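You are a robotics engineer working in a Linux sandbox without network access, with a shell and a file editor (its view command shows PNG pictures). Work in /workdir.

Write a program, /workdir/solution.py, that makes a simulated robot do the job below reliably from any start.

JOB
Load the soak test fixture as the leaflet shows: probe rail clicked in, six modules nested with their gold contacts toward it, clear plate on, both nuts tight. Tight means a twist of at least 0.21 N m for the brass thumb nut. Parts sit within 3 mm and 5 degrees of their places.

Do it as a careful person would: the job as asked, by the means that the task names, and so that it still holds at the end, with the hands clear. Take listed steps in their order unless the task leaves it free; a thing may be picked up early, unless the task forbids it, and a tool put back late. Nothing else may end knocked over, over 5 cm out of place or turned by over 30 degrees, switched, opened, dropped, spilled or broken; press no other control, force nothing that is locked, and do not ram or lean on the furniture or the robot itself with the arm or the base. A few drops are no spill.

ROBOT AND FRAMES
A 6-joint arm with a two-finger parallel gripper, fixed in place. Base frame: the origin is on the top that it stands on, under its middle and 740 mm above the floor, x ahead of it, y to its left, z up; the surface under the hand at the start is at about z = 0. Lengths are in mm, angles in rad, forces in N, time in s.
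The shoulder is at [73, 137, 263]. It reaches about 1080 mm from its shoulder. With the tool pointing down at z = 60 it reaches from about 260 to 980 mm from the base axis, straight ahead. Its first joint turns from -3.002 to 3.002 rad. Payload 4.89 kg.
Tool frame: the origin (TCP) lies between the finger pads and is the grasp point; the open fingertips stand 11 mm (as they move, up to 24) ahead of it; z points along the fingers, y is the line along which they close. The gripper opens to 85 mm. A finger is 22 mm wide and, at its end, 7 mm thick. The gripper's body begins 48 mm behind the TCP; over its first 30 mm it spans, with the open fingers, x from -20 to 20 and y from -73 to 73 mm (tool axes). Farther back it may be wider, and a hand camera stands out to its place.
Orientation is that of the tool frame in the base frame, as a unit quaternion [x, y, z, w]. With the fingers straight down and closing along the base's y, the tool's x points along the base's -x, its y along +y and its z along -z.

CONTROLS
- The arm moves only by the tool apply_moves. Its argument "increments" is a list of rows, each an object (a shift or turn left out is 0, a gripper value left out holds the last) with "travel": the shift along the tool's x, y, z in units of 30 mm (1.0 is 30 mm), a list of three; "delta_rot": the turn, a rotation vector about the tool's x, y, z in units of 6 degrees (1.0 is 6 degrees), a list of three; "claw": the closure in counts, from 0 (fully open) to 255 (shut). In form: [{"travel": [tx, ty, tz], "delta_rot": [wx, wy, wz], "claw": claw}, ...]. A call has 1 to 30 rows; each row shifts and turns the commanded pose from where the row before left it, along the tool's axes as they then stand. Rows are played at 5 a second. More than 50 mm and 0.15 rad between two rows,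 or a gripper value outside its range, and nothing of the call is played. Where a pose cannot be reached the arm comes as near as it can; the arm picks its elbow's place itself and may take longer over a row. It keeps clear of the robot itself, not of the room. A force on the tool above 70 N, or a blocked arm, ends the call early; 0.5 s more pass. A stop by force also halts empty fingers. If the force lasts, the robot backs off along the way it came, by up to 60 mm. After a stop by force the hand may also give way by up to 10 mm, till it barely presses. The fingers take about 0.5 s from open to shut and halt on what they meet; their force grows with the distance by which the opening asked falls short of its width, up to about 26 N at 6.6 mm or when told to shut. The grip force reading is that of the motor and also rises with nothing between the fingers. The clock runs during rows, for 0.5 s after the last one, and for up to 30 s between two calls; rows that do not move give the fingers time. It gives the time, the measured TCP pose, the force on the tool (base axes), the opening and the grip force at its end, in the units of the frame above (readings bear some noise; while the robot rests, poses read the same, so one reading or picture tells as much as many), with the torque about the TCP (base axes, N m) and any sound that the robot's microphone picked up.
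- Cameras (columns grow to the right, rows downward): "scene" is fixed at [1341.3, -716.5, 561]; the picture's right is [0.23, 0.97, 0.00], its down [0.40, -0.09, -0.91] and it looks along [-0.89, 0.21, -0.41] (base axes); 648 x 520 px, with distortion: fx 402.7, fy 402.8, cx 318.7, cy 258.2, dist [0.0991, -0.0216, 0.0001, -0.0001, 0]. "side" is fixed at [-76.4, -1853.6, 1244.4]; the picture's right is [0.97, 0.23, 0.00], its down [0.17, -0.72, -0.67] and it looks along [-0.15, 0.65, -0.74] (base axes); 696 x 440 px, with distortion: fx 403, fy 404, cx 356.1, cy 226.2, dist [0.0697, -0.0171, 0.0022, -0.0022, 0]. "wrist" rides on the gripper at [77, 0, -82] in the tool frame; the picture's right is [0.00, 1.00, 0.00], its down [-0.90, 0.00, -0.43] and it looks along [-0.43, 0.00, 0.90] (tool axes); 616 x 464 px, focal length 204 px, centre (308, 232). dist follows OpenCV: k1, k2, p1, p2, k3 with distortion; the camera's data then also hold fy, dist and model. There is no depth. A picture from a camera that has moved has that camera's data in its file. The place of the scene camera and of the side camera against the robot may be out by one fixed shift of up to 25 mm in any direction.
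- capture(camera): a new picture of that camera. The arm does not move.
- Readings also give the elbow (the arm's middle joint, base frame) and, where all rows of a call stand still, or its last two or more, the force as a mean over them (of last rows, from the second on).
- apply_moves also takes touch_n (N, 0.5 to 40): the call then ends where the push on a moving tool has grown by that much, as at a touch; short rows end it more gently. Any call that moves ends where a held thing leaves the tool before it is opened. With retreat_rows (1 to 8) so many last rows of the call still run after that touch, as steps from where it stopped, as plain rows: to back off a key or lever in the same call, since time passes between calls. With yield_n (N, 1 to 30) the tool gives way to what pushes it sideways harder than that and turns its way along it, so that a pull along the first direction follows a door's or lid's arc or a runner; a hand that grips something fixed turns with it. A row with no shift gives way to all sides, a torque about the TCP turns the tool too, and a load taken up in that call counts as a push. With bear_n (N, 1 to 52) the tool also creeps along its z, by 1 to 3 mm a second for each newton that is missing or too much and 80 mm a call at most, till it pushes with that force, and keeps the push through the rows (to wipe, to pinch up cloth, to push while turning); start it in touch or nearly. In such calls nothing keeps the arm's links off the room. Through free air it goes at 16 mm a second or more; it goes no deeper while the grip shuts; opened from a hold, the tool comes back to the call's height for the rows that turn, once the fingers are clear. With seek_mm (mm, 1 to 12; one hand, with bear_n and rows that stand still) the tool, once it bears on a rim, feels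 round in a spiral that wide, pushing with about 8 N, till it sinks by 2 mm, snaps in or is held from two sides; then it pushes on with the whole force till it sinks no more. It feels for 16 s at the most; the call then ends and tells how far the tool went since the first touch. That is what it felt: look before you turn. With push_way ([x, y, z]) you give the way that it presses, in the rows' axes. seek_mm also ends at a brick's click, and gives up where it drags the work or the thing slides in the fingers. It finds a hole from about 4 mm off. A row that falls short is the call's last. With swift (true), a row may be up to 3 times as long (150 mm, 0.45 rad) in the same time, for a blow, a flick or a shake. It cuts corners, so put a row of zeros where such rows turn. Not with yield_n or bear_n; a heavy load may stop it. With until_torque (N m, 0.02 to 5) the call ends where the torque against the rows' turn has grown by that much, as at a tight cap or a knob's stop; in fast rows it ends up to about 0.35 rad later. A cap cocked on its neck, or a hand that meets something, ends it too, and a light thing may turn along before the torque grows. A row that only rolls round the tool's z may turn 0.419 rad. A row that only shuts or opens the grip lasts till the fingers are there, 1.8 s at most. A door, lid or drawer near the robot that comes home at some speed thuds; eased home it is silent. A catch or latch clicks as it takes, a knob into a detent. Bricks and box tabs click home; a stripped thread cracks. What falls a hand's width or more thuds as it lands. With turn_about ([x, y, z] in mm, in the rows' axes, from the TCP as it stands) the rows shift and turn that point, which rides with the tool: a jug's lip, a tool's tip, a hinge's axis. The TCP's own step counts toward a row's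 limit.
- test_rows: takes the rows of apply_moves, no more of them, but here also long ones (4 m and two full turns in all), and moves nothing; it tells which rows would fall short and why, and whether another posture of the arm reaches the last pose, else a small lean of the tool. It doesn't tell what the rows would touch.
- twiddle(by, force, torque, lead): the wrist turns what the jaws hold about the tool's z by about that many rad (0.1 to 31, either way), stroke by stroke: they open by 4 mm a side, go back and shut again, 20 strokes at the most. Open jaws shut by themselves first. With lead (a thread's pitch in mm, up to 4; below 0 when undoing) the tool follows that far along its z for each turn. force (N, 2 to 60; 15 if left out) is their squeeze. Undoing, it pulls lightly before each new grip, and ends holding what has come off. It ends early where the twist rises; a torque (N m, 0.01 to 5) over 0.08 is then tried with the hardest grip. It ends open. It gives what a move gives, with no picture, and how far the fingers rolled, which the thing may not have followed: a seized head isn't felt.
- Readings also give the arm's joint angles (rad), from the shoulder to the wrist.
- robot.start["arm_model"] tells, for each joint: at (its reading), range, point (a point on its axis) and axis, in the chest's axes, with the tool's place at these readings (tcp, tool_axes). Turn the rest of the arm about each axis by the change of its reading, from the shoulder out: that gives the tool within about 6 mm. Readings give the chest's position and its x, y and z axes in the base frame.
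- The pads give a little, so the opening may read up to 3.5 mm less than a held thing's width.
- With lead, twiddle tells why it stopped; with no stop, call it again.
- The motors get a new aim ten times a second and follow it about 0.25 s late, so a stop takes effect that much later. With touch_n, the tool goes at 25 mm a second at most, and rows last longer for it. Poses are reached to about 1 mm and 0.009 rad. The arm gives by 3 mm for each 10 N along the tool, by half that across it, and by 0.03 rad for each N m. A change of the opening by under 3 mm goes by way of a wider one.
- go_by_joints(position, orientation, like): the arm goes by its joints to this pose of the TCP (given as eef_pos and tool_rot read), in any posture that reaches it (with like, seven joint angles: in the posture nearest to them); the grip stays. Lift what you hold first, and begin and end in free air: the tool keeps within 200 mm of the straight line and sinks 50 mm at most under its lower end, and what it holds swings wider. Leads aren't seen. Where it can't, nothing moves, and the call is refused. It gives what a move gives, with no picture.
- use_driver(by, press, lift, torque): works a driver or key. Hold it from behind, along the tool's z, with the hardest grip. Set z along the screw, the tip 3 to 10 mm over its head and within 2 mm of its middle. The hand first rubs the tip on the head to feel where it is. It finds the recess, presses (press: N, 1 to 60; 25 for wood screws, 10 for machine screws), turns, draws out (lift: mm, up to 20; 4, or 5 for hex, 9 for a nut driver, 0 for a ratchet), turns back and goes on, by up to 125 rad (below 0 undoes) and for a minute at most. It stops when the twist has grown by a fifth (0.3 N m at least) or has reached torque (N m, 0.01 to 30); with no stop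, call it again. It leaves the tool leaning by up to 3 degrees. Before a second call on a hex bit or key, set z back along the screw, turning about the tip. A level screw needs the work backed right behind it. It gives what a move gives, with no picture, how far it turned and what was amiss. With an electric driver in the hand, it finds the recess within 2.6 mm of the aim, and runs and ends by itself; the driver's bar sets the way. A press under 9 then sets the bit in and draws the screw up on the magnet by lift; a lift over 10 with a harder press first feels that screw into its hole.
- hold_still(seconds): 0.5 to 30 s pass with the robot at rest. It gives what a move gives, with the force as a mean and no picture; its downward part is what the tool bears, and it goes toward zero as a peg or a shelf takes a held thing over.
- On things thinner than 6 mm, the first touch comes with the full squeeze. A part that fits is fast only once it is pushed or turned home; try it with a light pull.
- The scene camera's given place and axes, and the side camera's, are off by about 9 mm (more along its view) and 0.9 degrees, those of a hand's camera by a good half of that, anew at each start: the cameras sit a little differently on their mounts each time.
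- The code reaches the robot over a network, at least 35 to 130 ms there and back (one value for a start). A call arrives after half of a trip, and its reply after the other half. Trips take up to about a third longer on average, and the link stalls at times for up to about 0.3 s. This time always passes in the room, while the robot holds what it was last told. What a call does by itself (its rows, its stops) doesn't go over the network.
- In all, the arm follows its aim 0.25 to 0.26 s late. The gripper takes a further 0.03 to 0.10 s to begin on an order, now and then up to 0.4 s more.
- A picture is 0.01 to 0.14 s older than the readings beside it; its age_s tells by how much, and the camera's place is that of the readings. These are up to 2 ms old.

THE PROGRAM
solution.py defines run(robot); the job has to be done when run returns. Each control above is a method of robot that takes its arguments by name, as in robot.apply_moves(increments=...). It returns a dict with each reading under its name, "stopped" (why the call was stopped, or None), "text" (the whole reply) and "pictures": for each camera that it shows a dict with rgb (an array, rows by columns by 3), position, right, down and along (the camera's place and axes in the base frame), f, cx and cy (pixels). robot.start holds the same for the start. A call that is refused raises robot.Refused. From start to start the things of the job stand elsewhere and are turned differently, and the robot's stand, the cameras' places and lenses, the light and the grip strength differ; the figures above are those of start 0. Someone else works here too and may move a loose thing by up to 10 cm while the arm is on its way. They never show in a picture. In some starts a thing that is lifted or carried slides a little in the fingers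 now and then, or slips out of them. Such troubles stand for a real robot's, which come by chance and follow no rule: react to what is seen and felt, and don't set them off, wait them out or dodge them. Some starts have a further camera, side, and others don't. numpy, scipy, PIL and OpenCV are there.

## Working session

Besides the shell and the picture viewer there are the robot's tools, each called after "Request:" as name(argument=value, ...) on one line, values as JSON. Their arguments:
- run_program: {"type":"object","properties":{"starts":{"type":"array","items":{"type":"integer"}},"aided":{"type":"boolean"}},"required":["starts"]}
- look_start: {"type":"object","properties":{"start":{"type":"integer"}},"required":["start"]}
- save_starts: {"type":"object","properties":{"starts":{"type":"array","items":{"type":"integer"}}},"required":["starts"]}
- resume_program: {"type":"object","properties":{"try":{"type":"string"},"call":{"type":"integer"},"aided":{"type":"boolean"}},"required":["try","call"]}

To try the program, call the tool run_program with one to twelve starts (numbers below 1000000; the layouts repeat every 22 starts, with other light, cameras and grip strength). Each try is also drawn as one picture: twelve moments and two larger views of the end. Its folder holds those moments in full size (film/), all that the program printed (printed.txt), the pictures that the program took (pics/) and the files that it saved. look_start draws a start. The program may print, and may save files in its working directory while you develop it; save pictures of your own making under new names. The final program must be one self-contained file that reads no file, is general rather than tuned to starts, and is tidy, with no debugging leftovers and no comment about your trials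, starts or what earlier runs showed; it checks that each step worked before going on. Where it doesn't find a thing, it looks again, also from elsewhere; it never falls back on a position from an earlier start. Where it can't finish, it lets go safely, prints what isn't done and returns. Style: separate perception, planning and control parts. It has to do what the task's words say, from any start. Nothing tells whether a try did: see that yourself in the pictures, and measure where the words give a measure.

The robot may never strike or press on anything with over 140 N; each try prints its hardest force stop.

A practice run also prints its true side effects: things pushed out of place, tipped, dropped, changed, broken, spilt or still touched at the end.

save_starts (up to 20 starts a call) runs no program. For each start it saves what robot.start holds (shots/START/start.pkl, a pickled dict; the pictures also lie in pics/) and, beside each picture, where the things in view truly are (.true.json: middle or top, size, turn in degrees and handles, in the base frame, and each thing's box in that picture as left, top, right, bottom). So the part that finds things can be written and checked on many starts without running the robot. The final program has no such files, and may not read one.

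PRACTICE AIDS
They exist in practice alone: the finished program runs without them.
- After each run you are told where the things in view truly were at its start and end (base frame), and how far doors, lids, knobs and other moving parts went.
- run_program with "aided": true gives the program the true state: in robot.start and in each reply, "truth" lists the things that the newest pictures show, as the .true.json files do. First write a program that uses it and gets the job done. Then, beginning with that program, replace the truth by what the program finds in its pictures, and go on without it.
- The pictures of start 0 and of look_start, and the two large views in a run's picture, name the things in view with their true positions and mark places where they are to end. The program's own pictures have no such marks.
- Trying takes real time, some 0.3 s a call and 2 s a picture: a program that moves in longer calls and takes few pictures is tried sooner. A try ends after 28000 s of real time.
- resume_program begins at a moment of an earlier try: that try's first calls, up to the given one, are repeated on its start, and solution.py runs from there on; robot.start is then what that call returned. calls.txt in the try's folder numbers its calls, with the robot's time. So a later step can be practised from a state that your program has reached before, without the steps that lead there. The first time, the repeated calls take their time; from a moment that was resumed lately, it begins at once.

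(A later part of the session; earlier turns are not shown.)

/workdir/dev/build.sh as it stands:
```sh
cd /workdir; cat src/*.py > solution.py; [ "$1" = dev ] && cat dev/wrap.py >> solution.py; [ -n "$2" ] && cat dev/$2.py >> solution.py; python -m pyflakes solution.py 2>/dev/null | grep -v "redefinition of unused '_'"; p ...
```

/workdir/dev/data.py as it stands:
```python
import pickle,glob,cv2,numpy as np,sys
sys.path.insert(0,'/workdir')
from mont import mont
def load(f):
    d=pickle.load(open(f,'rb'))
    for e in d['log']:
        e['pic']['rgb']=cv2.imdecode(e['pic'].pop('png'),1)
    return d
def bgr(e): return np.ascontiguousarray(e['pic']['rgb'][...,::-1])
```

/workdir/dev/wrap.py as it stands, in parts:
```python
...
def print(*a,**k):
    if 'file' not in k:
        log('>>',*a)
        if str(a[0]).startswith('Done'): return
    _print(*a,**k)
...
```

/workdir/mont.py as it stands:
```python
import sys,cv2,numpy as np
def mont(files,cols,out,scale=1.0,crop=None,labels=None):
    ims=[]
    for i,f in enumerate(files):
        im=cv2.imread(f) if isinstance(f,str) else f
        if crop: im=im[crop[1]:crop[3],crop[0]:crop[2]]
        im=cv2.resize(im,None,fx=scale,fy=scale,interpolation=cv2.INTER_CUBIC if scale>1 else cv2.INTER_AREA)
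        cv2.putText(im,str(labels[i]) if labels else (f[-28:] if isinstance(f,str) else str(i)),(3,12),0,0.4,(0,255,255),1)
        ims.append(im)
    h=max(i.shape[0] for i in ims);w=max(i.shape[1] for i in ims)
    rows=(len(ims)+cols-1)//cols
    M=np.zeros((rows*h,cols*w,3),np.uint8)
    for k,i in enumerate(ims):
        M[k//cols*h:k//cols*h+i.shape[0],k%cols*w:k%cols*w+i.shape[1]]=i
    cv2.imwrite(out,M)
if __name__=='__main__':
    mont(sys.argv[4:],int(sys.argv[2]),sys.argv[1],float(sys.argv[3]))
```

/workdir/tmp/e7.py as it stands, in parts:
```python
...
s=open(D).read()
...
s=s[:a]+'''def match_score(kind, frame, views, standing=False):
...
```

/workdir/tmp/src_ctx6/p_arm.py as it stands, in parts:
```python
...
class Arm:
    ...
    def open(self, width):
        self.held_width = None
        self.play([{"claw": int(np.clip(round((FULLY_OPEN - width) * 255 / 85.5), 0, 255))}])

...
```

Request:
run_program(starts=[132,135,136,137,138,139,140,141,142,144,145,151], aided=true)

```text
start 132: the program ran to its end; ended at 1098 s after 491 calls; force stops 0; side effects: none; picture: runs/036_start132/film.png
truly, at the start (base frame, mm): silver sensor module middle [373.0, 105.0, 18.0], turned 35.0 degrees; silver sensor module middle [247.0, -170.0, 14.0], turned -39.0 degrees; silver sensor module middle [659.0, -144.0, 14.0], turned 148.0 degrees; silver sensor module middle [212.0, -62.0, 14.0], turned -136.0 degrees; silver sensor module middle [325.0, -192.0, 14.0], turned 152.0 degrees; silver sensor module middle [370.0, -232.0, 14.0], turned -59.0 degrees; clear hold-down plate middle [540.0, -413.0, 19.0], turned -133.0 degrees; white probe rail middle [729.0, -303.0, 13.0], turned -18.0 degrees; brass thumb nut middle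 [381.0, -299.0, 7.0], turned -25.0 degrees; brass thumb nut middle [578.0, -29.0, 7.0], turned 157.0 degrees
truly, at the end (base frame, mm): silver sensor module middle [462.0, -203.0, 30.0], turned 135.0 degrees; silver sensor module middle [504.0, -245.0, 30.0], turned 134.0 degrees; silver sensor module middle [479.0, -101.0, 30.0], turned -45.0 degrees; silver sensor module middle [419.0, -160.0, 30.0], turned 134.0 degrees; silver sensor module middle [521.0, -144.0, 30.0], turned -45.0 degrees; silver sensor module middle [565.0, -185.0, 30.0], turned -45.0 degrees; clear hold-down plate middle [492.0, -173.0, 63.0], turned -45.0 degrees; white probe rail middle [491.0, -173.0, 27.0], turned -45.0 degrees; brass thumb nut middle [574.0, -255.0, 65.0], turned -39.0 degrees; brass thumb nut middle [409.0, -91.0, 65.0], turned 123.0 degrees; leaflet middle [715.0, 43.0, 133.0], turned -44.0 degrees; pink antistatic tray middle [356.0, 94.0, 5.0], turned -36.0 degrees
Trying again: the module is not where it was.
Trying again: the module is not where it was.

start 135: the program ran to its end; ended at 1137 s after 476 calls; force stops 0; side effects: none; picture: runs/036_start135/film.png
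truly, at the start (base frame, mm): silver sensor module middle [841.0, -303.0, 18.0], turned -137.0 degrees; silver sensor module middle [936.0, -202.0, 14.0], turned 115.0 degrees; silver sensor module middle [792.0, -115.0, 14.0], turned -143.0 degrees; silver sensor module middle [598.0, -63.0, 14.0], turned 175.0 degrees; silver sensor module middle [670.0, -126.0, 14.0], turned 145.0 degrees; silver sensor module middle [740.0, -348.0, 18.0], turned -114.0 degrees; clear hold-down plate middle [128.0, -295.0, 19.0], turned -39.0 degrees; white probe rail middle [528.0, -414.0, 13.0], turned 19.0 degrees; brass thumb nut middle [774.0, -474.0, 7.0], turned -145.0 degrees; brass thumb nut middle [549.0, -147.0, 7.0], turned -113.0 degrees
truly, at the end (base frame, mm): silver sensor module middle [420.0, -232.0, 30.0], turned 0.0 degrees; silver sensor module middle [540.0, -232.0, 30.0], turned 0.0 degrees; silver sensor module middle [540.0, -318.0, 30.0], turned -180.0 degrees; silver sensor module middle [480.0, -318.0, 30.0], turned -180.0 degrees; silver sensor module middle [420.0, -318.0, 30.0], turned 180.0 degrees; silver sensor module middle [480.0, -232.0, 30.0], turned 0.0 degrees; clear hold-down plate middle [479.0, -275.0, 63.0], turned 0.0 degrees; white probe rail middle [480.0, -275.0, 27.0], turned 0.0 degrees; brass thumb nut middle [596.0, -275.0, 65.0], turned -156.0 degrees; brass thumb nut middle [364.0, -275.0, 65.0], turned -142.0 degrees; leaflet middle [480.0, -579.0, 133.0], turned -180.0 degrees; pink antistatic tray middle [763.0, -333.0, 5.0], turned 177.0 degrees

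start 136: the program ran to its end; ended at 1040 s after 481 calls; force stops 0; side effects: none; picture: runs/036_start136/film.png
truly, at the start (base frame, mm): silver sensor module middle [778.0, -217.0, 14.0], turned 38.0 degrees; silver sensor module middle [677.0, -394.0, 18.0], turned 111.0 degrees; silver sensor module middle [543.0, -122.0, 14.0], turned 137.0 degrees; silver sensor module middle [847.0, -190.0, 14.0], turned -109.0 degrees; silver sensor module middle [823.0, -393.0, 18.0], turned 50.0 degrees; silver sensor module middle [619.0, -159.0, 14.0], turned 179.0 degrees; clear hold-down plate middle [154.0, -495.0, 19.0], turned -79.0 degrees; white probe rail middle [455.0, -408.0, 13.0], turned -20.0 degrees; brass thumb nut middle [432.0, -163.0, 7.0], turned -27.0 degrees; brass thumb nut middle [778.0, -123.0, 7.0], turned -71.0 degrees
truly, at the end (base frame, mm): silver sensor module middle [420.0, -232.0, 30.0], turned 0.0 degrees; silver sensor module middle [540.0, -318.0, 30.0], turned -180.0 degrees; silver sensor module middle [480.0, -318.0, 30.0], turned -180.0 degrees; silver sensor module middle [540.0, -233.0, 30.0], turned 0.0 degrees; silver sensor module middle [480.0, -232.0, 30.0], turned 0.0 degrees; silver sensor module middle [420.0, -318.0, 30.0], turned 180.0 degrees; clear hold-down plate middle [480.0, -275.0, 63.0], turned 0.0 degrees; white probe rail middle [480.0, -275.0, 27.0], turned 0.0 degrees; brass thumb nut middle [364.0, -275.0, 65.0], turned -53.0 degrees; brass thumb nut middle [596.0, -275.0, 65.0], turned -99.0 degrees; leaflet middle [480.0, -579.0, 133.0], turned -180.0 degrees; pink antistatic tray middle [751.0, -356.0, 5.0], turned 172.0 degrees
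Trying again: the module has been moved.

start 137: the program ran to its end; ended at 1178 s after 501 calls; force stops 1, the hardest at 70 N; side effects: none; picture: runs/036_start137/film.png
truly, at the start (base frame, mm): silver sensor module middle [825.0, -455.0, 14.0], turned 57.0 degrees; silver sensor module middle [547.0, -99.0, 14.0], turned -124.0 degrees; silver sensor module middle [742.0, -470.0, 14.0], turned 93.0 degrees; silver sensor module middle [758.0, -165.0, 14.0], turned -119.0 degrees; silver sensor module middle [936.0, -223.0, 14.0], turned 115.0 degrees; silver sensor module middle [561.0, -421.0, 14.0], turned -170.0 degrees; clear hold-down plate middle [182.0, -291.0, 19.0], turned -178.0 degrees; white probe rail middle [133.0, -486.0, 13.0], turned 57.0 degrees; brass thumb nut middle [412.0, -110.0, 7.0], turned -121.0 degrees; brass thumb nut middle [712.0, -102.0, 7.0], turned -141.0 degrees; leaflet middle [480.0, -579.0, 133.0], turned 180.0 degrees
truly, at the end (base frame, mm): silver sensor module middle [420.0, -233.0, 30.0], turned 0.0 degrees; silver sensor module middle [540.0, -232.0, 30.0], turned 0.0 degrees; silver sensor module middle [540.0, -318.0, 30.0], turned 180.0 degrees; silver sensor module middle [480.0, -317.0, 30.0], turned 180.0 degrees; silver sensor module middle [480.0, -233.0, 30.0], turned 0.0 degrees; silver sensor module middle [420.0, -317.0, 30.0], turned 180.0 degrees; clear hold-down plate middle [480.0, -275.0, 63.0], turned 180.0 degrees; white probe rail middle [480.0, -275.0, 27.0], turned 0.0 degrees; brass thumb nut middle [364.0, -275.0, 65.0], turned -151.0 degrees; brass thumb nut middle [596.0, -275.0, 65.0], turned -159.0 degrees; leaflet middle [480.0, -579.0, 133.0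], turned 180.0 degrees; pink antistatic tray middle [765.0, -330.0, 5.0], turned 180.0 degrees

start 138: the program ran to its end; ended at 1180 s after 531 calls; force stops 0; side effects: none; picture: runs/036_start138/film.png
truly, at the start (base frame, mm): silver sensor module middle [785.0, -274.0, 18.0], turned 4.0 degrees; silver sensor module middle [841.0, -374.0, 18.0], turned 110.0 degrees; silver sensor module middle [706.0, -285.0, 18.0], turned 140.0 degrees; silver sensor module middle [822.0, -127.0, 14.0], turned -55.0 degrees; silver sensor module middle [589.0, -405.0, 14.0], turned -33.0 degrees; silver sensor module middle [586.0, -112.0, 14.0], turned -83.0 degrees; clear hold-down plate middle [171.0, -265.0, 19.0], turned 179.0 degrees; white probe rail middle [270.0, -404.0, 13.0], turned 7.0 degrees; brass thumb nut middle [674.0, -196.0, 7.0], turned 13.0 degrees; brass thumb nut middle [505.0, -129.0, 7.0], turned -40.0 degrees; leaflet middle [483.0, -568.0, 133.0], turned -177.0 degrees
truly, at the end (base frame, mm): silver sensor module middle [420.0, -233.0, 30.0], turned 0.0 degrees; silver sensor module middle [540.0, -232.0, 30.0], turned 0.0 degrees; silver sensor module middle [540.0, -318.0, 30.0], turned -180.0 degrees; silver sensor module middle [480.0, -232.0, 30.0], turned 0.0 degrees; silver sensor module middle [420.0, -318.0, 30.0], turned -180.0 degrees; silver sensor module middle [480.0, -317.0, 30.0], turned -180.0 degrees; clear hold-down plate middle [480.0, -274.0, 63.0], turned -180.0 degrees; white probe rail middle [480.0, -275.0, 27.0], turned 0.0 degrees; brass thumb nut middle [596.0, -275.0, 65.0], turned -9.0 degrees; brass thumb nut middle [364.0, -275.0, 65.0], turned -66.0 degrees; leaflet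 middle [483.0, -568.0, 133.0], turned -177.0 degrees; pink antistatic tray middle [765.0, -330.0, 5.0], turned -180.0 degrees

start 139: the program ran to its end; ended at 1303 s after 582 calls; force stops 0; side effects: none; picture: runs/036_start139/film.png
truly, at the start (base frame, mm): silver sensor module middle [781.0, 12.0, 18.0], turned 126.0 degrees; silver sensor module middle [922.0, -38.0, 14.0], turned 68.0 degrees; silver sensor module middle [673.0, 188.0, 14.0], turned -69.0 degrees; silver sensor module middle [757.0, -114.0, 14.0], turned 119.0 degrees; silver sensor module middle [563.0, 347.0, 14.0], turned 83.0 degrees; silver sensor module middle [758.0, 185.0, 14.0], turned 114.0 degrees; clear hold-down plate middle [227.0, 240.0, 19.0], turned -164.0 degrees; white probe rail middle [186.0, -99.0, 13.0], turned -97.0 degrees; brass thumb nut middle [588.0, -25.0, 7.0], turned 65.0 degrees; brass thumb nut middle [776.0, 257.0, 7.0], turned 80.0 degrees
truly, at the end (base frame, mm): silver sensor module middle [420.0, 167.0, 30.0], turned 0.0 degrees; silver sensor module middle [480.0, 168.0, 30.0], turned 0.0 degrees; silver sensor module middle [420.0, 83.0, 30.0], turned -180.0 degrees; silver sensor module middle [540.0, 168.0, 30.0], turned 0.0 degrees; silver sensor module middle [480.0, 83.0, 30.0], turned 180.0 degrees; silver sensor module middle [539.0, 83.0, 30.0], turned -180.0 degrees; clear hold-down plate middle [480.0, 126.0, 63.0], turned -180.0 degrees; white probe rail middle [480.0, 125.0, 27.0], turned 180.0 degrees; brass thumb nut middle [596.0, 125.0, 65.0], turned 82.0 degrees; brass thumb nut middle [364.0, 125.0, 65.0], turned 57.0 degrees; leaflet middle [489.0, -167.0, 133.0], turned 177.0 degrees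; pink antistatic tray middle [767.0, 62.0, 5.0], turned -178.0 degrees
Trying again: the part slipped out of the fingers.

start 140: the program ran to its end; ended at 1121 s after 487 calls; force stops 0; side effects: none; picture: runs/036_start140/film.png
truly, at the start (base frame, mm): silver sensor module middle [493.0, -422.0, 14.0], turned 161.0 degrees; silver sensor module middle [861.0, -495.0, 14.0], turned -66.0 degrees; silver sensor module middle [424.0, -135.0, 14.0], turned -18.0 degrees; silver sensor module middle [922.0, -357.0, 14.0], turned -44.0 degrees; silver sensor module middle [954.0, -163.0, 14.0], turned 167.0 degrees; silver sensor module middle [388.0, -403.0, 14.0], turned 137.0 degrees; clear hold-down plate middle [144.0, -291.0, 19.0], turned 180.0 degrees; white probe rail middle [118.0, -437.0, 13.0], turned 11.0 degrees; brass thumb nut middle [574.0, -416.0, 7.0], turned 136.0 degrees; brass thumb nut middle [607.0, -115.0, 7.0], turned -60.0 degrees
truly, at the end (base frame, mm): silver sensor module middle [420.0, -317.0, 30.0], turned -180.0 degrees; silver sensor module middle [540.0, -233.0, 30.0], turned 0.0 degrees; silver sensor module middle [480.0, -318.0, 30.0], turned 180.0 degrees; silver sensor module middle [421.0, -232.0, 30.0], turned 0.0 degrees; silver sensor module middle [480.0, -232.0, 30.0], turned 0.0 degrees; silver sensor module middle [540.0, -318.0, 30.0], turned -180.0 degrees; clear hold-down plate middle [480.0, -275.0, 63.0], turned -180.0 degrees; white probe rail middle [480.0, -275.0, 27.0], turned 0.0 degrees; brass thumb nut middle [364.0, -275.0, 65.0], turned 116.0 degrees; brass thumb nut middle [596.0, -275.0, 65.0], turned -90.0 degrees; leaflet middle [462.0, -578.0, 133.0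], turned -177.0 degrees; pink antistatic tray middle [765.0, -330.0, 5.0], turned -180.0 degrees

start 141: the program ran to its end; ended at 1054 s after 453 calls; force stops 0; side effects: none; picture: runs/036_start141/film.png
truly, at the start (base frame, mm): silver sensor module middle [810.0, -178.0, 14.0], turned 173.0 degrees; silver sensor module middle [817.0, -344.0, 18.0], turned -120.0 degrees; silver sensor module middle [808.0, -266.0, 18.0], turned 177.0 degrees; silver sensor module middle [684.0, -12.0, 14.0], turned -28.0 degrees; silver sensor module middle [726.0, -270.0, 18.0], turned 89.0 degrees; silver sensor module middle [776.0, -497.0, 14.0], turned 11.0 degrees; clear hold-down plate middle [246.0, -239.0, 19.0], turned 100.0 degrees; white probe rail middle [287.0, -434.0, 13.0], turned 178.0 degrees; brass thumb nut middle [558.0, -84.0, 7.0], turned 4.0 degrees; brass thumb nut middle [576.0, -420.0, 7.0], turned 63.0 degrees
truly, at the end (base frame, mm): silver sensor module middle [481.0, -232.0, 30.0], turned 0.0 degrees; silver sensor module middle [420.0, -233.0, 30.0], turned 0.0 degrees; silver sensor module middle [480.0, -317.0, 30.0], turned -180.0 degrees; silver sensor module middle [540.0, -317.0, 30.0], turned 180.0 degrees; silver sensor module middle [420.0, -318.0, 30.0], turned 180.0 degrees; silver sensor module middle [541.0, -232.0, 30.0], turned 0.0 degrees; clear hold-down plate middle [480.0, -275.0, 63.0], turned -180.0 degrees; white probe rail middle [480.0, -275.0, 27.0], turned -180.0 degrees; brass thumb nut middle [596.0, -275.0, 65.0], turned -15.0 degrees; brass thumb nut middle [364.0, -275.0, 65.0], turned 40.0 degrees; leaflet middle [480.0, -579.0, 133.0], turned -180.0 degrees; pink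 antistatic tray middle [782.0, -321.0, 5.0], turned 177.0 degrees

start 142: the program ran to its end; ended at 1198 s after 525 calls; force stops 0; side effects: none; picture: runs/036_start142/film.png
truly, at the start (base frame, mm): silver sensor module middle [873.0, -138.0, 14.0], turned -1.0 degrees; silver sensor module middle [595.0, -96.0, 14.0], turned 54.0 degrees; silver sensor module middle [671.0, -200.0, 14.0], turned -4.0 degrees; silver sensor module middle [805.0, -72.0, 14.0], turned 111.0 degrees; silver sensor module middle [588.0, -401.0, 14.0], turned -29.0 degrees; silver sensor module middle [817.0, -276.0, 18.0], turned -14.0 degrees; clear hold-down plate middle [167.0, -253.0, 19.0], turned 179.0 degrees; white probe rail middle [220.0, -376.0, 13.0], turned -177.0 degrees; brass thumb nut middle [441.0, -115.0, 7.0], turned -141.0 degrees; brass thumb nut middle [930.0, -341.0, 7.0], turned -160.0 degrees; pink antistatic tray middle [765.0, -330.0, 5.0], turned -180.0 degrees
truly, at the end (base frame, mm): silver sensor module middle [540.0, -232.0, 30.0], turned 0.0 degrees; silver sensor module middle [540.0, -318.0, 30.0], turned -180.0 degrees; silver sensor module middle [480.0, -317.0, 30.0], turned 180.0 degrees; silver sensor module middle [481.0, -232.0, 30.0], turned 0.0 degrees; silver sensor module middle [420.0, -318.0, 30.0], turned 180.0 degrees; silver sensor module middle [421.0, -233.0, 30.0], turned 0.0 degrees; clear hold-down plate middle [481.0, -275.0, 63.0], turned -180.0 degrees; white probe rail middle [480.0, -275.0, 27.0], turned 180.0 degrees; brass thumb nut middle [364.0, -275.0, 65.0], turned -175.0 degrees; brass thumb nut middle [596.0, -275.0, 65.0], turned -136.0 degrees; leaflet middle [475.0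, -568.0, 133.0], turned 175.0 degrees; pink antistatic tray middle [765.0, -330.0, 5.0], turned -180.0 degrees
Trying again: the module has been moved.

start 144: the program ran to its end; ended at 991 s after 450 calls; force stops 0; side effects: none; picture: runs/036_start144/film.png
truly, at the start (base frame, mm): silver sensor module middle [723.0, -217.0, 14.0], turned 22.0 degrees; silver sensor module middle [615.0, -398.0, 14.0], turned -139.0 degrees; silver sensor module middle [433.0, -138.0, 14.0], turned -168.0 degrees; silver sensor module middle [886.0, -122.0, 14.0], turned 36.0 degrees; silver sensor module middle [581.0, -91.0, 14.0], turned 41.0 degrees; silver sensor module middle [442.0, -408.0, 14.0], turned 121.0 degrees; clear hold-down plate middle [285.0, -169.0, 19.0], turned -95.0 degrees; white probe rail middle [178.0, -461.0, 13.0], turned -113.0 degrees; brass thumb nut middle [352.0, -389.0, 7.0], turned 78.0 degrees; brass thumb nut middle [788.0, -197.0, 7.0], turned 52.0 degrees; leaflet middle [540.0, -572.0, 133.0], turned 179.0 degrees
truly, at the end (base frame, mm): silver sensor module middle [480.0, -232.0, 30.0], turned 1.0 degrees; silver sensor module middle [540.0, -317.0, 30.0], turned 180.0 degrees; silver sensor module middle [480.0, -317.0, 30.0], turned 180.0 degrees; silver sensor module middle [541.0, -232.0, 30.0], turned 0.0 degrees; silver sensor module middle [420.0, -233.0, 30.0], turned 0.0 degrees; silver sensor module middle [420.0, -317.0, 30.0], turned -180.0 degrees; clear hold-down plate middle [481.0, -276.0, 63.0], turned -180.0 degrees; white probe rail middle [480.0, -275.0, 27.0], turned -180.0 degrees; brass thumb nut middle [364.0, -275.0, 65.0], turned 48.0 degrees; brass thumb nut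 middle [596.0, -275.0, 65.0], turned 22.0 degrees; leaflet middle [540.0, -572.0, 133.0], turned 179.0 degrees; pink antistatic tray middle [765.0, -330.0, 5.0], turned -180.0 degrees

start 145: the program ran to its end; ended at 1045 s after 447 calls; force stops 0; side effects: none; picture: runs/036_start145/film.png
truly, at the start (base frame, mm): silver sensor module middle [822.0, -327.0, 18.0], turned -177.0 degrees; silver sensor module middle [612.0, -152.0, 14.0], turned 101.0 degrees; silver sensor module middle [440.0, -139.0, 14.0], turned 156.0 degrees; silver sensor module middle [698.0, -335.0, 18.0], turned -23.0 degrees; silver sensor module middle [954.0, -287.0, 14.0], turned 18.0 degrees; silver sensor module middle [709.0, -201.0, 14.0], turned -123.0 degrees; clear hold-down plate middle [164.0, -292.0, 19.0], turned 178.0 degrees; white probe rail middle [415.0, -400.0, 13.0], turned 7.0 degrees; brass thumb nut middle [588.0, -391.0, 7.0], turned 166.0 degrees; brass thumb nut middle [626.0, -83.0, 7.0], turned 134.0 degrees
truly, at the end (base frame, mm): silver sensor module middle [480.0, -232.0, 30.0], turned 0.0 degrees; silver sensor module middle [480.0, -317.0, 30.0], turned 179.0 degrees; silver sensor module middle [420.0, -317.0, 30.0], turned 180.0 degrees; silver sensor module middle [540.0, -317.0, 30.0], turned -180.0 degrees; silver sensor module middle [540.0, -232.0, 30.0], turned 0.0 degrees; silver sensor module middle [420.0, -233.0, 30.0], turned 0.0 degrees; clear hold-down plate middle [481.0, -274.0, 63.0], turned 180.0 degrees; white probe rail middle [480.0, -275.0, 27.0], turned 0.0 degrees; brass thumb nut middle [364.0, -275.0, 65.0], turned 139.0 degrees; brass thumb nut middle [596.0, -275.0, 65.0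], turned 111.0 degrees; leaflet middle [544.0, -559.0, 133.0], turned -177.0 degrees; pink antistatic tray middle [764.0, -333.0, 5.0], turned -180.0 degrees

start 151: the program ran to its end; ended at 1168 s after 580 calls; force stops 0; side effects: none; picture: runs/036_start151/film.png
truly, at the start (base frame, mm): silver sensor module middle [407.0, -566.0, 14.0], turned 179.0 degrees; silver sensor module middle [767.0, -575.0, 14.0], turned 133.0 degrees; silver sensor module middle [607.0, -175.0, 14.0], turned 163.0 degrees; silver sensor module middle [322.0, -335.0, 14.0], turned -58.0 degrees; silver sensor module middle [635.0, -250.0, 14.0], turned 40.0 degrees; silver sensor module middle [701.0, -357.0, 14.0], turned 112.0 degrees; clear hold-down plate middle [330.0, 34.0, 19.0], turned 167.0 degrees; white probe rail middle [213.0, -90.0, 13.0], turned 127.0 degrees; brass thumb nut middle [283.0, -286.0, 7.0], turned 111.0 degrees; brass thumb nut middle [549.0, -215.0, 7.0], turned -70.0 degrees
truly, at the end (base frame, mm): silver sensor module middle [501.0, -263.0, 30.0], turned -45.0 degrees; silver sensor module middle [459.0, -221.0, 30.0], turned -45.0 degrees; silver sensor module middle [398.0, -281.0, 30.0], turned 135.0 degrees; silver sensor module middle [355.0, -239.0, 30.0], turned 136.0 degrees; silver sensor module middle [440.0, -323.0, 30.0], turned 135.0 degrees; silver sensor module middle [416.0, -178.0, 30.0], turned -45.0 degrees; clear hold-down plate middle [428.0, -252.0, 63.0], turned 135.0 degrees; white probe rail middle [428.0, -251.0, 27.0], turned 135.0 degrees; brass thumb nut middle [510.0, -333.0, 65.0], turned 99.0 degrees; brass thumb nut middle [346.0, -169.0, 65.0], turned -82.0 degrees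; leaflet middle [151.0, -412.0, 133.0], turned 136.0 degrees; pink antistatic tray middle [590.0, -491.0, 5.0], turned 135.0 degrees
```

```bash
cd /workdir; grep -n "tw \|force\|70" runs/036_start137/log.txt | tail -30; echo; tail -32 runs/036_start137/log.txt; echo; grep -n -i "force" runs/036_start137/calls.txt | tail; tail -30 runs/036_start137/calls.txt | cut -c1-260
```

```text
7:[159|24]    ! the force on the tool changed by as much as was  snap  [449.7, -275.1, 50.4] 24.3  
12:[190|30] CHOOSE module [ 560.8 -421.4    0.  -170.2    0. ] final lean [0. 0.] open 44.0  TRUTH d[-0.2 -0.3  0. ] dyaw -0.2 tilt 0
29:[340|46] CHOOSE module [ 742.3 -470.6    0.    93.3    0. ] final lean [0. 0.] open 44.0  TRUTH d[ 0.4 -0.5 -0. ] dyaw 0.3 tilt 0
47:[512|63]   hover shows 1.00 sup 0.70 [ 0.1 -0.4  0.7] 
70:[704|88] CHOOSE nut [ 411.5 -110.3    0.     2.4    0. ] final lean [0. 0.] open 48.0  TRUTH d[-0.5 -0.3  0. ] dyaw 0.0 tilt 0
76:[783|90]    tw 15 0.3 (False, 14.992) z 87.5 [ 0.  -0.1  0.1]
77:[841|90]    tw 15 0.3 (False, 14.992) z 87.4 [-0.2  0.1  0.3]
78:[904|90]    ! the force on the tool passed its limit at 70 N (   [364.3, -275.1, 83.2] 31.3  10.821
79:[904|90]    tw 11.5 0.3 (False, 10.821) z 83.2 [0.3 0.2 0. ]
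81:[916|90]    tw 3 0.25 (True, 0.035) z 85.0 [ 0.1 -0.1  0.1]
90:[1014|98]    tw 15 0.3 (False, 14.992) z 89.7 [0.3 0.1 0.1]
91:[1072|98]    tw 15 0.3 (False, 14.992) z 88.2 [-0.  -0.3 -0.1]
92:[1131|98]    tw 11.5 0.3 (False, 9.826) z 85.6 [-0.1 -0.1  0. ]
94:[1142|98]    tw 1.7 0.3 (True, 0.035) z 85.7 [ 0.   0.1 -0.1]
96:[1153|98]    tw 3 0.25 (True, 0.017) z 85.7 [ 0.1 -0.  -0.1]

[696|86]   confirm True sup 0.60 [-0.1  0.6  0.5 -0.2  0.  -0.1] goal  TRUTH d[-0.1 -0.2  3. ] dyaw -0.1 tilt 0
[696|86] >> Done: clear plate.
[704|88] CHOOSE nut [ 411.5 -110.3    0.     2.4    0. ] final lean [0. 0.] open 48.0  TRUTH d[-0.5 -0.3  0. ] dyaw 0.0 tilt 0
[711|89]   hover shows 1.00 sup 0.74 [ 0.6 -0.5  0.8] 
[718|89]   grip 28.0 29.1 F [-0.1  0.3  0.1] 
[726|90]   held change [-0.3 -0.  -0.6] [ 0.   1.5 -0. ] o 28.0  TRUTH d[ 0.3 -0.3  0.1] dyaw -0.0 tilt 1
[732|90]   push 6 went -5.9 True F [ 0.  -0.5  0.1]
[732|90]   seat True [-0.8  0.7  0.7 -0.   0.   0.4]
[783|90]    tw 15 0.3 (False, 14.992) z 87.5 [ 0.  -0.1  0.1]
[841|90]    tw 15 0.3 (False, 14.992) z 87.4 [-0.2  0.1  0.3]
[904|90]    ! the force on the tool passed its limit at 70 N (   [364.3, -275.1, 83.2] 31.3  10.821
[904|90]    tw 11.5 0.3 (False, 10.821) z 83.2 [0.3 0.2 0. ]
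[916|90]    ! the twist at the wrist rose to the torque asked    [364.1, -275.2, 85.0] 41.4  0.035
[916|90]    tw 3 0.25 (True, 0.035) z 85.0 [ 0.1 -0.1  0.1]
[935|94]   confirm True sup 0.65 [ 0.7  0.4  0.6  1.8 -2.  -0.7] goal  TRUTH d[-0.1 -0.1  0. ] dyaw -0.0 tilt 0
[935|94] >> Done: thumb nut 1.
[941|96] CHOOSE nut [ 712.6 -101.9    0.    -5.3    0. ] final lean [0. 0.] open 48.0  TRUTH d[0.6 0.1 0. ] dyaw -0.0 tilt 0
[945|97]   hover shows 1.00 sup 0.75 [ 0.1 -0.5 -1.8] 
[951|97]   grip 27.3 28.9 F [0.  0.1 0.5] 
[959|98]   held change [-0.7  0.  -0.4] [0.  1.9 0. ] o 27.3  TRUTH d[ 0.2 -0.   0. ] dyaw -0.0 tilt 1
[964|98]   push 6 went -6.0 True F [0.2 0.3 0.4]
[964|98]   seat True [ 0.3  0.2  0.8 -0.2 -0.2 -0.2]
[1014|98]    tw 15 0.3 (False, 14.992) z 89.7 [0.3 0.1 0.1]
[1072|98]    tw 15 0.3 (False, 14.992) z 88.2 [-0.  -0.3 -0.1]
[1131|98]    tw 11.5 0.3 (False, 9.826) z 85.6 [-0.1 -0.1  0. ]
[1142|98]    ! the twist at the wrist rose to the torque asked    [595.9, -275.1, 85.7] 41.1  0.035
[1142|98]    tw 1.7 0.3 (True, 0.035) z 85.7 [ 0.   0.1 -0.1]
[1153|98]    ! the twist at the wrist rose to the torque asked    [595.9, -275.0, 85.7] 41.1  0.017
[1153|98]    tw 3 0.25 (True, 0.017) z 85.7 [ 0.1 -0.  -0.1]
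[1175|102]   confirm True sup 0.71 [-0.  -0.  -0.2 -0.6  2.4 -1.6] goal  TRUTH d[-0.1 -0.4  0. ] dyaw -0.0 tilt 0
[1175|102] >> Done: thumb nut 2.
[1178|103] cpu 91.728754929

472 958.8 s apply_moves
473 958.9 s capture
474 959.2 s test_rows
475 961.4 s apply_moves
476 962.4 s apply_moves
477 964.3 s apply_moves
478 1014.0 s twiddle
479 1015.1 s apply_moves
480 1071.7 s twiddle
481 1130.8 s twiddle
482 1141.8 s twiddle
483 1152.9 s twiddle
484 1155.2 s apply_moves
485 1156.4 s apply_moves
486 1156.6 s test_rows
487 1158.0 s apply_moves
488 1158.1 s capture
489 1158.4 s test_rows
490 1161.9 s apply_moves
491 1162.0 s capture
492 1162.4 s test_rows
493 1169.0 s apply_moves
494 1171.2 s apply_moves
495 1171.3 s capture
496 1171.7 s test_rows
497 1175.1 s apply_moves
498 1175.2 s capture
499 1176.2 s test_rows
500 1177.6 s apply_moves
501 1177.8 s capture
```

```bash
cd /workdir; sed -n 1,200p runs/036_start132/log.txt | grep -v "hover\|grip \|push\|held change" | cut -c1-220 | head -70
```

```text
[78|15]    cannot follow to [258.1  35.3 244.8]
[78|15]    cannot follow to [258.1  35.3 244.8]
[78|15]    cannot follow to [258.1  35.3 244.8]
[88|16] fixture [ 491.7 -173.6    0.   135.1    0. ] mount [-2.3  1.8  1.4  0.2  0.1 -0.2] bench [-600. -406.  600.  394.] leaflet [653.9 -24.1   0.  135.6   0. ] tray [355.7  94.3   0.  144.5   0. ]
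[88|16] found p[ 542. -413.] r[ 730. -303.] n[ 381. -300.] n[578. -28.] n[1147. -321.] m[212. -62.] m[ 370. -233.] m[ 325. -193.] m[373. 105.] m[ 659. -144.] m[ 247. -171.]
[112|18] CHOOSE rail [ 729.  -303.2    0.   161.9    0. ] final lean [0. 0.] open 44.0  TRUTH d[ 0.  -0.2  0. ] dyaw -0.1 tilt 0
[146|20]    ! it sank and bears again, or is held from two sid snap  [513.2, -194.6, 50.2] 24.1 [-0.1, 0.1, -0.7] 
[148|20]   seek went [ -0.2   0.2 -11.5] F [-0.2 -0.1  0.4]
[148|20]   seat True [ 0.1 -0.2  0.7  0.1 -0.2 -0.1]
[168|24]   confirm True sup 0.97 [ 0.4 -0.1  0.8  0.1  0.1  0.1] goal  TRUTH d[ 0.7 -0.6  0. ] dyaw 0.1 tilt 0
[168|24] >> Done: probe rail.
[174|26] CHOOSE module [ 369.8 -232.1    0.   -58.5    0. ] final lean [0. 0.] open 44.0  TRUTH d[-0.3 -0.1  0. ] dyaw 0.5 tilt 0
[204|28]   seat True [ 0.2  0.2  1.3 -0.3  0.3  0.1]
[220|32]   confirm True sup 0.60 [ 0.4  0.7  0.8  0.5 -1.2 -0.2] goal  TRUTH d[-0.8 -0.8  0. ] dyaw 0.1 tilt 0
[220|32] >> Done: module 1.
[227|34] CHOOSE module [ 324.9 -192.7    0.   152.7    0. ] final lean [0. 0.] open 44.0  TRUTH d[-0.1 -0.6  0. ] dyaw 0.7 tilt 0
[261|36]   seat True [-0.2  0.2  1.8 -0.1  0.3  0.3]
[277|40]   confirm True sup 0.65 [-0.1 -1.2  1.1 -1.3 -0.6  0. ] goal  TRUTH d[0.6 0.5 0. ] dyaw 0.1 tilt 0
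[277|40] >> Done: module 2.
[290|42] CHOOSE module [ 658.8 -144.3    0.   147.7    0. ] final lean [0. 0.] open 44.0  TRUTH d[-0.2 -0.2 -0. ] dyaw -0.3 tilt 0
[322|44]   seat True [-0.2 -0.4  0.6 -0.2  0.2  0. ]
[337|48]   confirm True sup 0.70 [ 0.3  0.1  1.2  0.6  0.1 -0.1] goal  TRUTH d[ 0.1 -0.2  0. ] dyaw 0.1 tilt 0
[337|48] >> Done: module 3.
[346|50] CHOOSE module [ 247.1 -170.6    0.   -38.3    0. ] final lean [ 0. 45.] open 44.0  TRUTH d[ 0.1 -0.7  0. ] dyaw 0.7 tilt 0
[410|52]   seek went [-1.5 -0.1 -3.9] F [-0.1  0.1  0.4]
[410|52]   seat True [ 0.4 -0.3  0.7 -1.9  0.5 -1. ]
[428|56]   confirm True sup 0.64 [ 0.2 -0.2  1.1  0.1  1.6 -0.5] goal  TRUTH d[ 0.4 -0.9  0. ] dyaw 1.1 tilt 0
[428|56] >> Done: module 4.
[437|58] >> Trying again: the module is not where it was.
[447|60] CHOOSE module [373.5 104.7   4.   36.    0. ] final lean [0. 0.] open 44.0  TRUTH d[ 0.6 -0.3  0. ] dyaw 1.0 tilt 0
[500|62]   seek went [ 1.4  1.6 -4.5] F [-3.3  0.  -1. ]
[500|62]   seat True [ 0.2 -0.8  0.6  1.5 -0.6 -0.4]
[516|66]   confirm True sup 0.70 [-0.4 -0.4  1.7  0.6  1.  -0. ] goal  TRUTH d[-0.2 -0.6  0. ] dyaw 0.1 tilt 0
[516|66] >> Done: module 5.
[539|70] >> Trying again: the module is not where it was.
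[550|72] CHOOSE module [ 212.   -62.3    0.  -135.2    0. ] final lean [ 0. 30.] open 44.0  TRUTH d[-0.1 -0.2 -0. ] dyaw 0.8 tilt 0
[580|74]   seat True [ 1.1 -0.2  0.8 -0.2 -0.2 -0.2]
[598|78]   confirm True sup 0.65 [ 0.3 -1.   1.2 -0.9  0.1 -1.3] goal  TRUTH d[ 0.3 -1.3  0. ] dyaw 1.1 tilt 0
[598|78] >> Done: module 6.
[605|80] CHOOSE plate [ 540.6 -412.8    0.    47.4    0. ] final lean [0. 0.] open 36.0  TRUTH d[0.6 0.2 3. ] dyaw 0.4 tilt 0
[642|82]   seat True [-0.3 -0.6  0.1  0.   0.2 -0.2]
[662|86]   confirm True sup 0.63 [ 0.  -0.4  0.7  0.3 -0.2 -0.1] goal  TRUTH d[-0.3 -0.6  3. ] dyaw 0.1 tilt 0
[662|86] >> Done: clear plate.
[670|88] CHOOSE nut [ 381.1 -298.7    0.     4.5    0. ] final lean [0. 0.] open 48.0  TRUTH d[0.1 0.3 0. ] dyaw 0.0 tilt 0
[695|90]   seat True [-0.2  0.1  1.  -0.1 -0.1  0. ]
[746|90]    tw 15 0.3 (False, 14.992) z 89.3 [ 0.3 -0.2  0.1]
[804|90]    tw 15 0.3 (False, 14.992) z 86.3 [ 0.2 -0.2 -0.2]
[848|90]    ! the twist at the wrist rose to the torque asked    [573.8, -255.1, 85.1] 42.6  8.098
[848|90]    tw 11.5 0.3 (True, 8.098) z 85.1 [-0.   0.3  0.2]
[858|90]    ! the twist at the wrist rose to the torque asked    [573.8, -255.2, 85.1] 41.3  0.0
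[858|90]    tw 3 0.25 (True, 0.0) z 85.1 [-0.1  0.1  0. ]
[880|94]   confirm True sup 0.71 [-0.5  1.3  1.   2.5  1.  -0.7] goal  TRUTH d[-0.  -0.4  0. ] dyaw 0.0 tilt 0
[880|94] >> Done: thumb nut 1.
[887|96] CHOOSE nut [578.9 -28.4   0.   -6.7   0. ] final lean [0. 0.] open 48.0  TRUTH d[0.9 0.6 0. ] dyaw -0.0 tilt 0
[911|98]   seat True [ 0.2  0.8  0.2  0.2 -0.1  0.3]
[960|98]    tw 15 0.3 (False, 14.992) z 88.3 [-0.1 -0.  -0.1]
[1018|98]    tw 15 0.3 (False, 14.992) z 86.0 [ 0.1 -0.2 -0. ]
[1062|98]    ! the twist at the wrist rose to the torque asked    [409.9, -90.9, 84.5] 41.3  7.994
[1062|98]    tw 11.5 0.3 (True, 7.994) z 84.5 [ 0.1  0.1 -0.1]
[1073|98]    ! the twist at the wrist rose to the torque asked    [410.0, -90.9, 84.5] 41.6  0.0
[1073|98]    tw 3 0.25 (True, 0.0) z 84.5 [-0.1 -0.   0. ]
[1096|102]   confirm True sup 0.67 [ 0.7  0.2  0.3 -0.2 -3.8 -4.7] goal  TRUTH d[ 0.5 -0.7  0. ] dyaw 0.0 tilt 0
[1096|102] >> Done: thumb nut 2.
[1098|103] cpu 90.589408635
```

```bash
cd /workdir; for f in runs/035_start* runs/036_start*; do echo -n "$(basename $f): "; grep "   tw \|passed its limit\|Done: thumb" $f/log.txt | sed -E 's/.*passed its limit.*\] ([0-9.]+) .*/LIMIT(o\1)/; s/.*Done.*/ || /; s/.*tw ([0-9.]+) ([0-9.]+) \((T|F)[a-z]+, ([0-9]+\.[0-9])[0-9]*\) z ([0-9.]+).*/\3\4@\5/' | tr '\n' ' '; echo; done
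```

```text
035_start102: F14.9@89.9 F14.9@86.4 T8.1@86.7 T0.0@85.0  ||  F14.9@87.3 F14.9@86.6 T7.9@84.8 T0.0@84.6  ||  
035_start103: F14.9@88.6 F14.9@87.9 T10.9@84.9 T0.0@84.9  ||  F14.9@88.7 F14.9@87.6 T10.9@84.8 T0.0@84.7  ||  
035_start104: F14.9@88.7 F14.9@86.8 T8.1@84.4 T0.0@85.3  ||  F14.9@89.2 F14.9@87.1 T7.8@85.7 T0.0@85.9  ||  
035_start105: F14.9@88.4 F14.9@88.1 T8.0@85.5 T0.0@85.3  ||  F14.9@89.9 F14.9@87.8 T8.0@86.2 T0.0@86.0  ||  
035_start106: F14.9@88.3 F14.9@87.8 LIMIT(o28.2) F1.0@87.2 T7.1@84.9 T1.5@85.0  ||  F14.9@88.5 F14.9@87.8 T7.9@86.2 T0.0@86.2  ||  
035_start108: F14.9@89.6 F14.9@86.9 F11.4@84.1 T1.7@84.4  ||  F14.9@88.8 F14.9@88.5 T8.5@86.4 F3.0@86.0 F3.0@86.0 T0.0@86.4  ||  
035_start109: F14.9@88.7 F14.9@86.6 T8.0@84.1 T0.0@84.1  ||  F14.9@86.8 F14.9@86.9 T7.9@84.9 T0.0@85.8  ||  
035_start111: F14.9@88.9 F14.9@87.5 T8.0@85.3 T0.0@85.3  ||  F14.9@88.7 F14.9@88.0 T7.6@87.1 T0.0@87.0  ||  
035_start112: F14.9@88.5 F14.9@87.3 LIMIT(o28.0) F11.3@85.0 T0.3@85.5  ||  F14.9@91.0 F14.9@88.2 F11.4@86.8 T0.3@86.9  ||  
035_start117: F14.9@87.0 F14.9@87.8 F11.4@85.1 T0.0@85.0  ||  F14.9@88.4 F14.9@86.6 F11.4@84.8 T0.2@85.0  ||  
035_start121: F14.9@89.4 F14.9@85.8 T8.1@86.2 T0.0@86.2  ||  F14.9@89.2 F14.9@86.8 T7.7@85.7 T0.0@85.7  ||  
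035_start43: F14.9@88.8 F14.9@87.5 T7.1@85.2 T0.0@85.0  ||  F14.9@86.9 F14.9@86.9 T8.0@84.5 T1.0@85.0  ||  
036_start132: F14.9@89.3 F14.9@86.3 T8.0@85.1 T0.0@85.1  ||  F14.9@88.3 F14.9@86.0 T7.9@84.5 T0.0@84.5  ||  
036_start135: F14.9@89.0 F14.9@87.6 F11.4@85.3 T0.0@86.6  ||  F14.9@89.3 F14.9@86.5 T8.0@85.0 F3.0@85.0 F3.0@85.3 T0.1@86.3  ||  
036_start136: F14.9@88.9 F14.9@87.4 T8.1@84.9 T0.0@85.1  ||  F14.9@88.8 F14.9@88.5 T7.8@87.6 T0.0@87.8  ||  
036_start137: F14.9@87.5 F14.9@87.4 LIMIT(o31.3) F10.8@83.2 T0.0@85.0  ||  F14.9@89.7 F14.9@88.2 F9.8@85.6 T0.0@85.7 T0.0@85.7  ||  
036_start138: F14.9@88.5 F14.9@86.4 F11.4@83.5 T0.4@84.6  ||  F14.9@87.3 F14.9@87.8 F11.4@85.3 T0.6@85.0  ||  
036_start139: F14.9@87.3 F14.9@86.6 T7.6@84.8 T0.0@84.8  ||  F14.9@88.6 F14.9@87.0 T7.6@85.3 T0.0@85.3  ||  
036_start140: F14.9@88.2 F14.9@87.6 T7.7@85.4 T0.0@85.2  ||  F14.9@88.7 F14.9@87.8 T7.8@87.5 T0.0@87.7  ||  
036_start141: F14.9@89.6 F14.9@86.0 T9.1@83.0 T0.0@85.6  ||  F14.9@89.4 F14.9@86.8 T7.8@85.4 F3.0@85.1 T0.0@84.6  ||  
036_start142: F14.9@87.0 F14.9@86.8 T8.1@84.7 T0.0@84.8  ||  F14.9@90.0 F14.9@87.0 T7.8@84.7 T0.0@84.8  ||  
036_start144: F14.9@88.9 F14.9@86.1 T8.0@85.3 T0.0@85.3  ||  F14.9@86.8 F14.9@87.7 T7.8@86.4 T0.0@86.5  ||  
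036_start145: F14.9@89.6 F14.9@85.9 T9.1@85.3 T2.0@84.9  ||  F14.9@88.5 F14.9@88.2 T7.8@86.4 T0.0@86.5  ||  
036_start151: F14.9@91.1 F14.9@88.2 T7.5@85.9 T0.5@85.7  ||  F14.9@88.8 F14.9@88.2 T7.7@86.0 T0.0@86.2  ||  
```

```bash
cd /workdir; grep -n -B3 -A1 twiddle runs/036_start137/calls.txt | head -24; grep -n -B2 twiddle runs/035_start106/calls.txt | head -14; grep -rh "passed its limit" runs/*/printed.txt runs/*/log.txt | cut -c1-300 | sort | uniq | head -20
```

```text
432-432 729.1 s apply_moves
433-433 730.1 s apply_moves
434-434 732.0 s apply_moves
435:435 783.2 s twiddle
436-436 784.3 s apply_moves
437:437 840.6 s twiddle
438:438 903.8 s twiddle
439-439 904.8 s apply_moves
440:440 915.7 s twiddle
441-441 918.0 s apply_moves
--
475-475 961.4 s apply_moves
476-476 962.4 s apply_moves
477-477 964.3 s apply_moves
478:478 1014.0 s twiddle
479-479 1015.1 s apply_moves
480:480 1071.7 s twiddle
481:481 1130.8 s twiddle
482:482 1141.8 s twiddle
483:483 1152.9 s twiddle
484-484 1155.2 s apply_moves
417-417 679.7 s apply_moves
418-418 681.6 s apply_moves
419:419 731.1 s twiddle
420-420 732.1 s apply_moves
421:421 788.1 s twiddle
422:422 798.8 s twiddle
423:423 834.3 s twiddle
424-424 835.3 s apply_moves
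425:425 860.5 s twiddle
--
461-461 909.3 s apply_moves
462-462 911.2 s apply_moves
463:463 961.6 s twiddle
464-464 962.6 s apply_moves
[1119|117]    ! the force on the tool passed its limit at 70 N (   [363.8, -275.4, 85.0] 28.0  11.345
[755|73]    ! the force on the tool passed its limit at 70 N (   [364.1, -274.7, 82.3] 26.9  15.708
[768|73]    ! the force on the tool passed its limit at 70 N (   [362.8, -273.9, 82.0] 27.1  3.142
[776|73]    ! the force on the tool passed its limit at 70 N (   [363.1, -273.7, 81.9] 27.1  0.297
[783|73]    ! the force on the tool passed its limit at 70 N (   [363.0, -273.6, 81.8] 26.7  0.017
[799|89]    ! the force on the tool passed its limit at 70 N (   [364.4, -274.6, 87.2] 28.2  1.047
[904|90]    ! the force on the tool passed its limit at 70 N (   [364.3, -275.1, 83.2] 31.3  10.821
```

```bash
cd /workdir; cat > solution.py <<'EOF'
import numpy as np
def run(robot):
    print({k:robot.start[k] for k in ('t','eef_pos','opening','joint angles')})
    r=robot.twiddle(by=11.5,lead=1.25,torque=0.3); print(r['text'])
    r=robot.twiddle(by=3,lead=0,torque=0.25); print(r['text'])
EOF
```

```text
(no output)
```

Request:
resume_program(try="036_start137", call=437)

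```text
start 137: the program ran to its end; ended at 724 s after 2 calls; force stops 0; side effects: none; picture: runs/037_start137/film.png
truly, at the start (base frame, mm): silver sensor module middle [825.0, -455.0, 14.0], turned 57.0 degrees; silver sensor module middle [547.0, -99.0, 14.0], turned -124.0 degrees; silver sensor module middle [742.0, -470.0, 14.0], turned 93.0 degrees; silver sensor module middle [758.0, -165.0, 14.0], turned -119.0 degrees; silver sensor module middle [936.0, -223.0, 14.0], turned 115.0 degrees; silver sensor module middle [561.0, -421.0, 14.0], turned -170.0 degrees; clear hold-down plate middle [182.0, -291.0, 19.0], turned -178.0 degrees; white probe rail middle [133.0, -486.0, 13.0], turned 57.0 degrees; brass thumb nut middle [412.0, -110.0, 7.0], turned -121.0 degrees; brass thumb nut middle [712.0, -102.0, 7.0], turned -141.0 degrees; leaflet middle [480.0, -579.0, 133.0], turned 180.0 degrees
truly, at the end (base frame, mm): silver sensor module middle [420.0, -232.0, 30.0], turned -1.0 degrees; silver sensor module middle [540.0, -229.0, 35.0], turned 0.0 degrees; silver sensor module middle [541.0, -318.0, 33.0], turned -179.0 degrees; silver sensor module middle [480.0, -317.0, 30.0], turned -180.0 degrees; silver sensor module middle [480.0, -227.0, 35.0], turned -3.0 degrees; silver sensor module middle [565.0, -422.0, 14.0], turned -172.0 degrees; clear hold-down plate middle [480.0, -270.0, 80.0], turned -180.0 degrees; white probe rail middle [480.0, -275.0, 28.0], turned 0.0 degrees; brass thumb nut middle [412.0, -110.0, 7.0], turned -121.0 degrees; brass thumb nut middle [712.0, -102.0, 7.0], turned -141.0 degrees; leaflet middle [480.0, -579.0, 133.0], turned 180.0 degrees; pink antistatic tray middle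 [765.0, -330.0, 5.0], turned 180.0 degrees
{'t': 719.9, 'eef_pos': [365.5, -274.4, 122.9], 'opening': 0.1, 'joint angles': [-1.073, 0.14, 0.0, 2.382, 2.522, 1.557, -0.567]}
t: 722.0
eef_pos: [365.5, -274.4, 122.9]
tool_rot: [0.25, 0.968, 0.005, 0.006]
ft_force: [0.2, -0.5, 0.0]
mean force: [-0.09, -0.14, -0.16]
ft_torque: [-0.02, 0.0, -0.02]
opening: 0.1
grip_force: 22.1
joint angles: [-1.073, 0.14, 0.0, 2.382, 2.522, 1.557, -0.567]
elbow: [91.6, -50.5, 683.6]
chest position: [0.0, 0.0, 263.1]
chest axes: [[1.0, 0.0, 0.0], [0.0, 1.0, 0.0], [0.0, 0.0, 1.0]]
fingers rolled: 0.0
strokes: 0
stopped: the jaws are shut, and hold nothing
t: 724.1
eef_pos: [365.5, -274.4, 122.9]
tool_rot: [0.25, 0.968, 0.005, 0.006]
ft_force: [-0.3, -0.2, -0.1]
mean force: [0.08, 0.0, -0.07]
ft_torque: [0.02, 0.01, 0.02]
opening: 0.1
grip_force: 21.3
joint angles: [-1.073, 0.14, 0.0, 2.382, 2.522, 1.557, -0.567]
elbow: [91.6, -50.5, 683.6]
chest position: [0.0, 0.0, 263.1]
chest axes: [[1.0, 0.0, 0.0], [0.0, 1.0, 0.0], [0.0, 0.0, 1.0]]
fingers rolled: 0.0
strokes: 0
stopped: the jaws are shut, and hold nothing
```

```bash
cd /workdir; bash dev/build.sh dev; cat tmp/v4.py; cat dev/lib.py; python - <<'EOF'
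import pickle
d=pickle.load(open('runs/036_start132/data.pkl','rb'))
for i in list(range(52,60))+list(range(64,72)): s=d['log'][i]; print(i,s['tag'],s['t'],s['tool'][:3,3].round())
EOF
```

```text
2115 solution.py
import sys; sys.path.insert(0,'/workdir/dev')
from lib import *
ims=[]
for a in sys.argv[1:]:
    f,ids=a.split(':'); d=run_data(f)
    for i in ids.split(','):
        v=view_of(d,int(i)); ims.append(v.rgb[40:380,100:520,::-1].astype(np.uint8).copy())
mont(ims,3,'tmp/a.png')
import sys,time,glob; sys.path.insert(0,'/workdir/dev'); sys.path.insert(0,'/workdir')
import numpy as np
np.set_printoptions(suppress=True,linewidth=200,precision=2)
for _f in sorted(glob.glob('/workdir/src/*.py')): exec(compile(open(_f).read(),_f,'exec'))
from data import load,bgr
from mont import mont
def views_of(d,mount):
    out=[]
    for e in d['log']:
        v=View(e['pic'],e['tool'][:3,3],e['opening'],mount); v.e=e; v.hide([box_corners(*b) for b in BOXES['robot']]); out.append(v)
    return out
def overlay(v,shape,frame,zoom=3,margin=12,rel=None):
    rel=inverse(v.camera)@frame if rel is None else rel
    w=v.window(shape,rel,margin)
    if w is None: return np.zeros((50,50,3),np.uint8)
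    P,_=v.render(shape,rel,w,zoom)
    im=cv2.resize(crop(v.rgb,w),None,fx=zoom,fy=zoom,interpolation=cv2.INTER_CUBIC).clip(0,255).astype(np.uint8)[...,::-1].copy()
    e=np.zeros(P.shape,bool); e[1:]|=P[1:]!=P[:-1]; e[:,1:]|=P[:,1:]!=P[:,:-1]
    im[e]=(im[e]*.4+np.array([0,255,0])*.6); return im
def mountinfo(m):
    e=inverse(CAMERA_ON_TOOL)@m.frame; return np.r_[e[:3,3],np.degrees(rotation_vector(e))]
def pinfo(T): return np.r_[T[:3,3],np.degrees(yaw_of(T)),np.degrees(tilt_of(T))]

def chart_image(c): return (np.dstack([c.maps['bench']*.6+c.maps['white'],c.maps['white']+c.maps['gold']+.4*(c.maps['plain']-c.maps['white']),c.maps['tray']*.5+c.maps['gold']+c.maps['red']+c.maps['white']]).clip(0,1)*255*c.seen[...,None]).astype(np.uint8)[::-1].copy()
def truth_pose(t): return pose((*t['centre'][:2],t['foot_top_z'][0]),np.radians(t['yaw']))
def kind_of(t): return [k for k in ('module','rail','plate','nut','tray','leaflet') if k in t['name']][0]
def run_data(folder):
    d=load(f'/workdir/runs/{folder}/data.pkl'); m=Mount(); m.frame=d['mount']; d['m']=m; return d
def view_of(d,i):
    e=d['log'][i]; v=View(e['pic'],e['tool'][:3,3],e['opening'],d['m']); v.e=e; v.hide(ROBOT_STAND); return v
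def scene_of(d):
    S=Scene.__new__(Scene); S.__dict__.update(d['scene']); S.loose=[];S.fitted=[];S.fallen=set(); return S
def truth_parts(d,upto=16):
    out=[]
    for e in d['log'][:upto]:
        for u in e['truth']:
            k=kind_of(u)
            if k in PLACES and not any(flat_distance(p.place,u['centre'])<5 for p in out): out.append(Part(k,truth_pose(u)))
    return out
52 ['confirm'] 418.6 [ 480. -186.  149.]
53 ['confirm'] 422.3 [ 504. -186.  149.]
54 ['confirm'] 426.2 [ 504. -161.  150.]
55 ['confirm'] 428.0 [593. -74. 150.]
56 ['inspect'] 431.6 [354. -28. 152.]
57 ['inspect'] 436.8 [ 247. -204.  159.]
58 ['inspect'] 443.2 [380.  78. 107.]
59 ['inspect'] 447.0 [347.  97. 110.]
64 ['confirm'] 513.9 [ 480. -186.  150.]
65 ['confirm'] 516.0 [ 391. -272.  148.]
66 ['sweep'] 518.5 [ 260. -194.  235.]
67 ['sweep'] 522.4 [ 258. -218.  234.]
68 ['inspect'] 534.0 [353. -24. 155.]
69 ['inspect'] 539.4 [ 250. -203.  156.]
70 ['inspect'] 544.9 [ 247. -205.  156.]
71 ['inspect'] 550.3 [352. -26. 157.]
```

```bash
cd /workdir; python tmp/v4.py 036_start132:56,57,66,67,68,70
```

```text
(no output)
```

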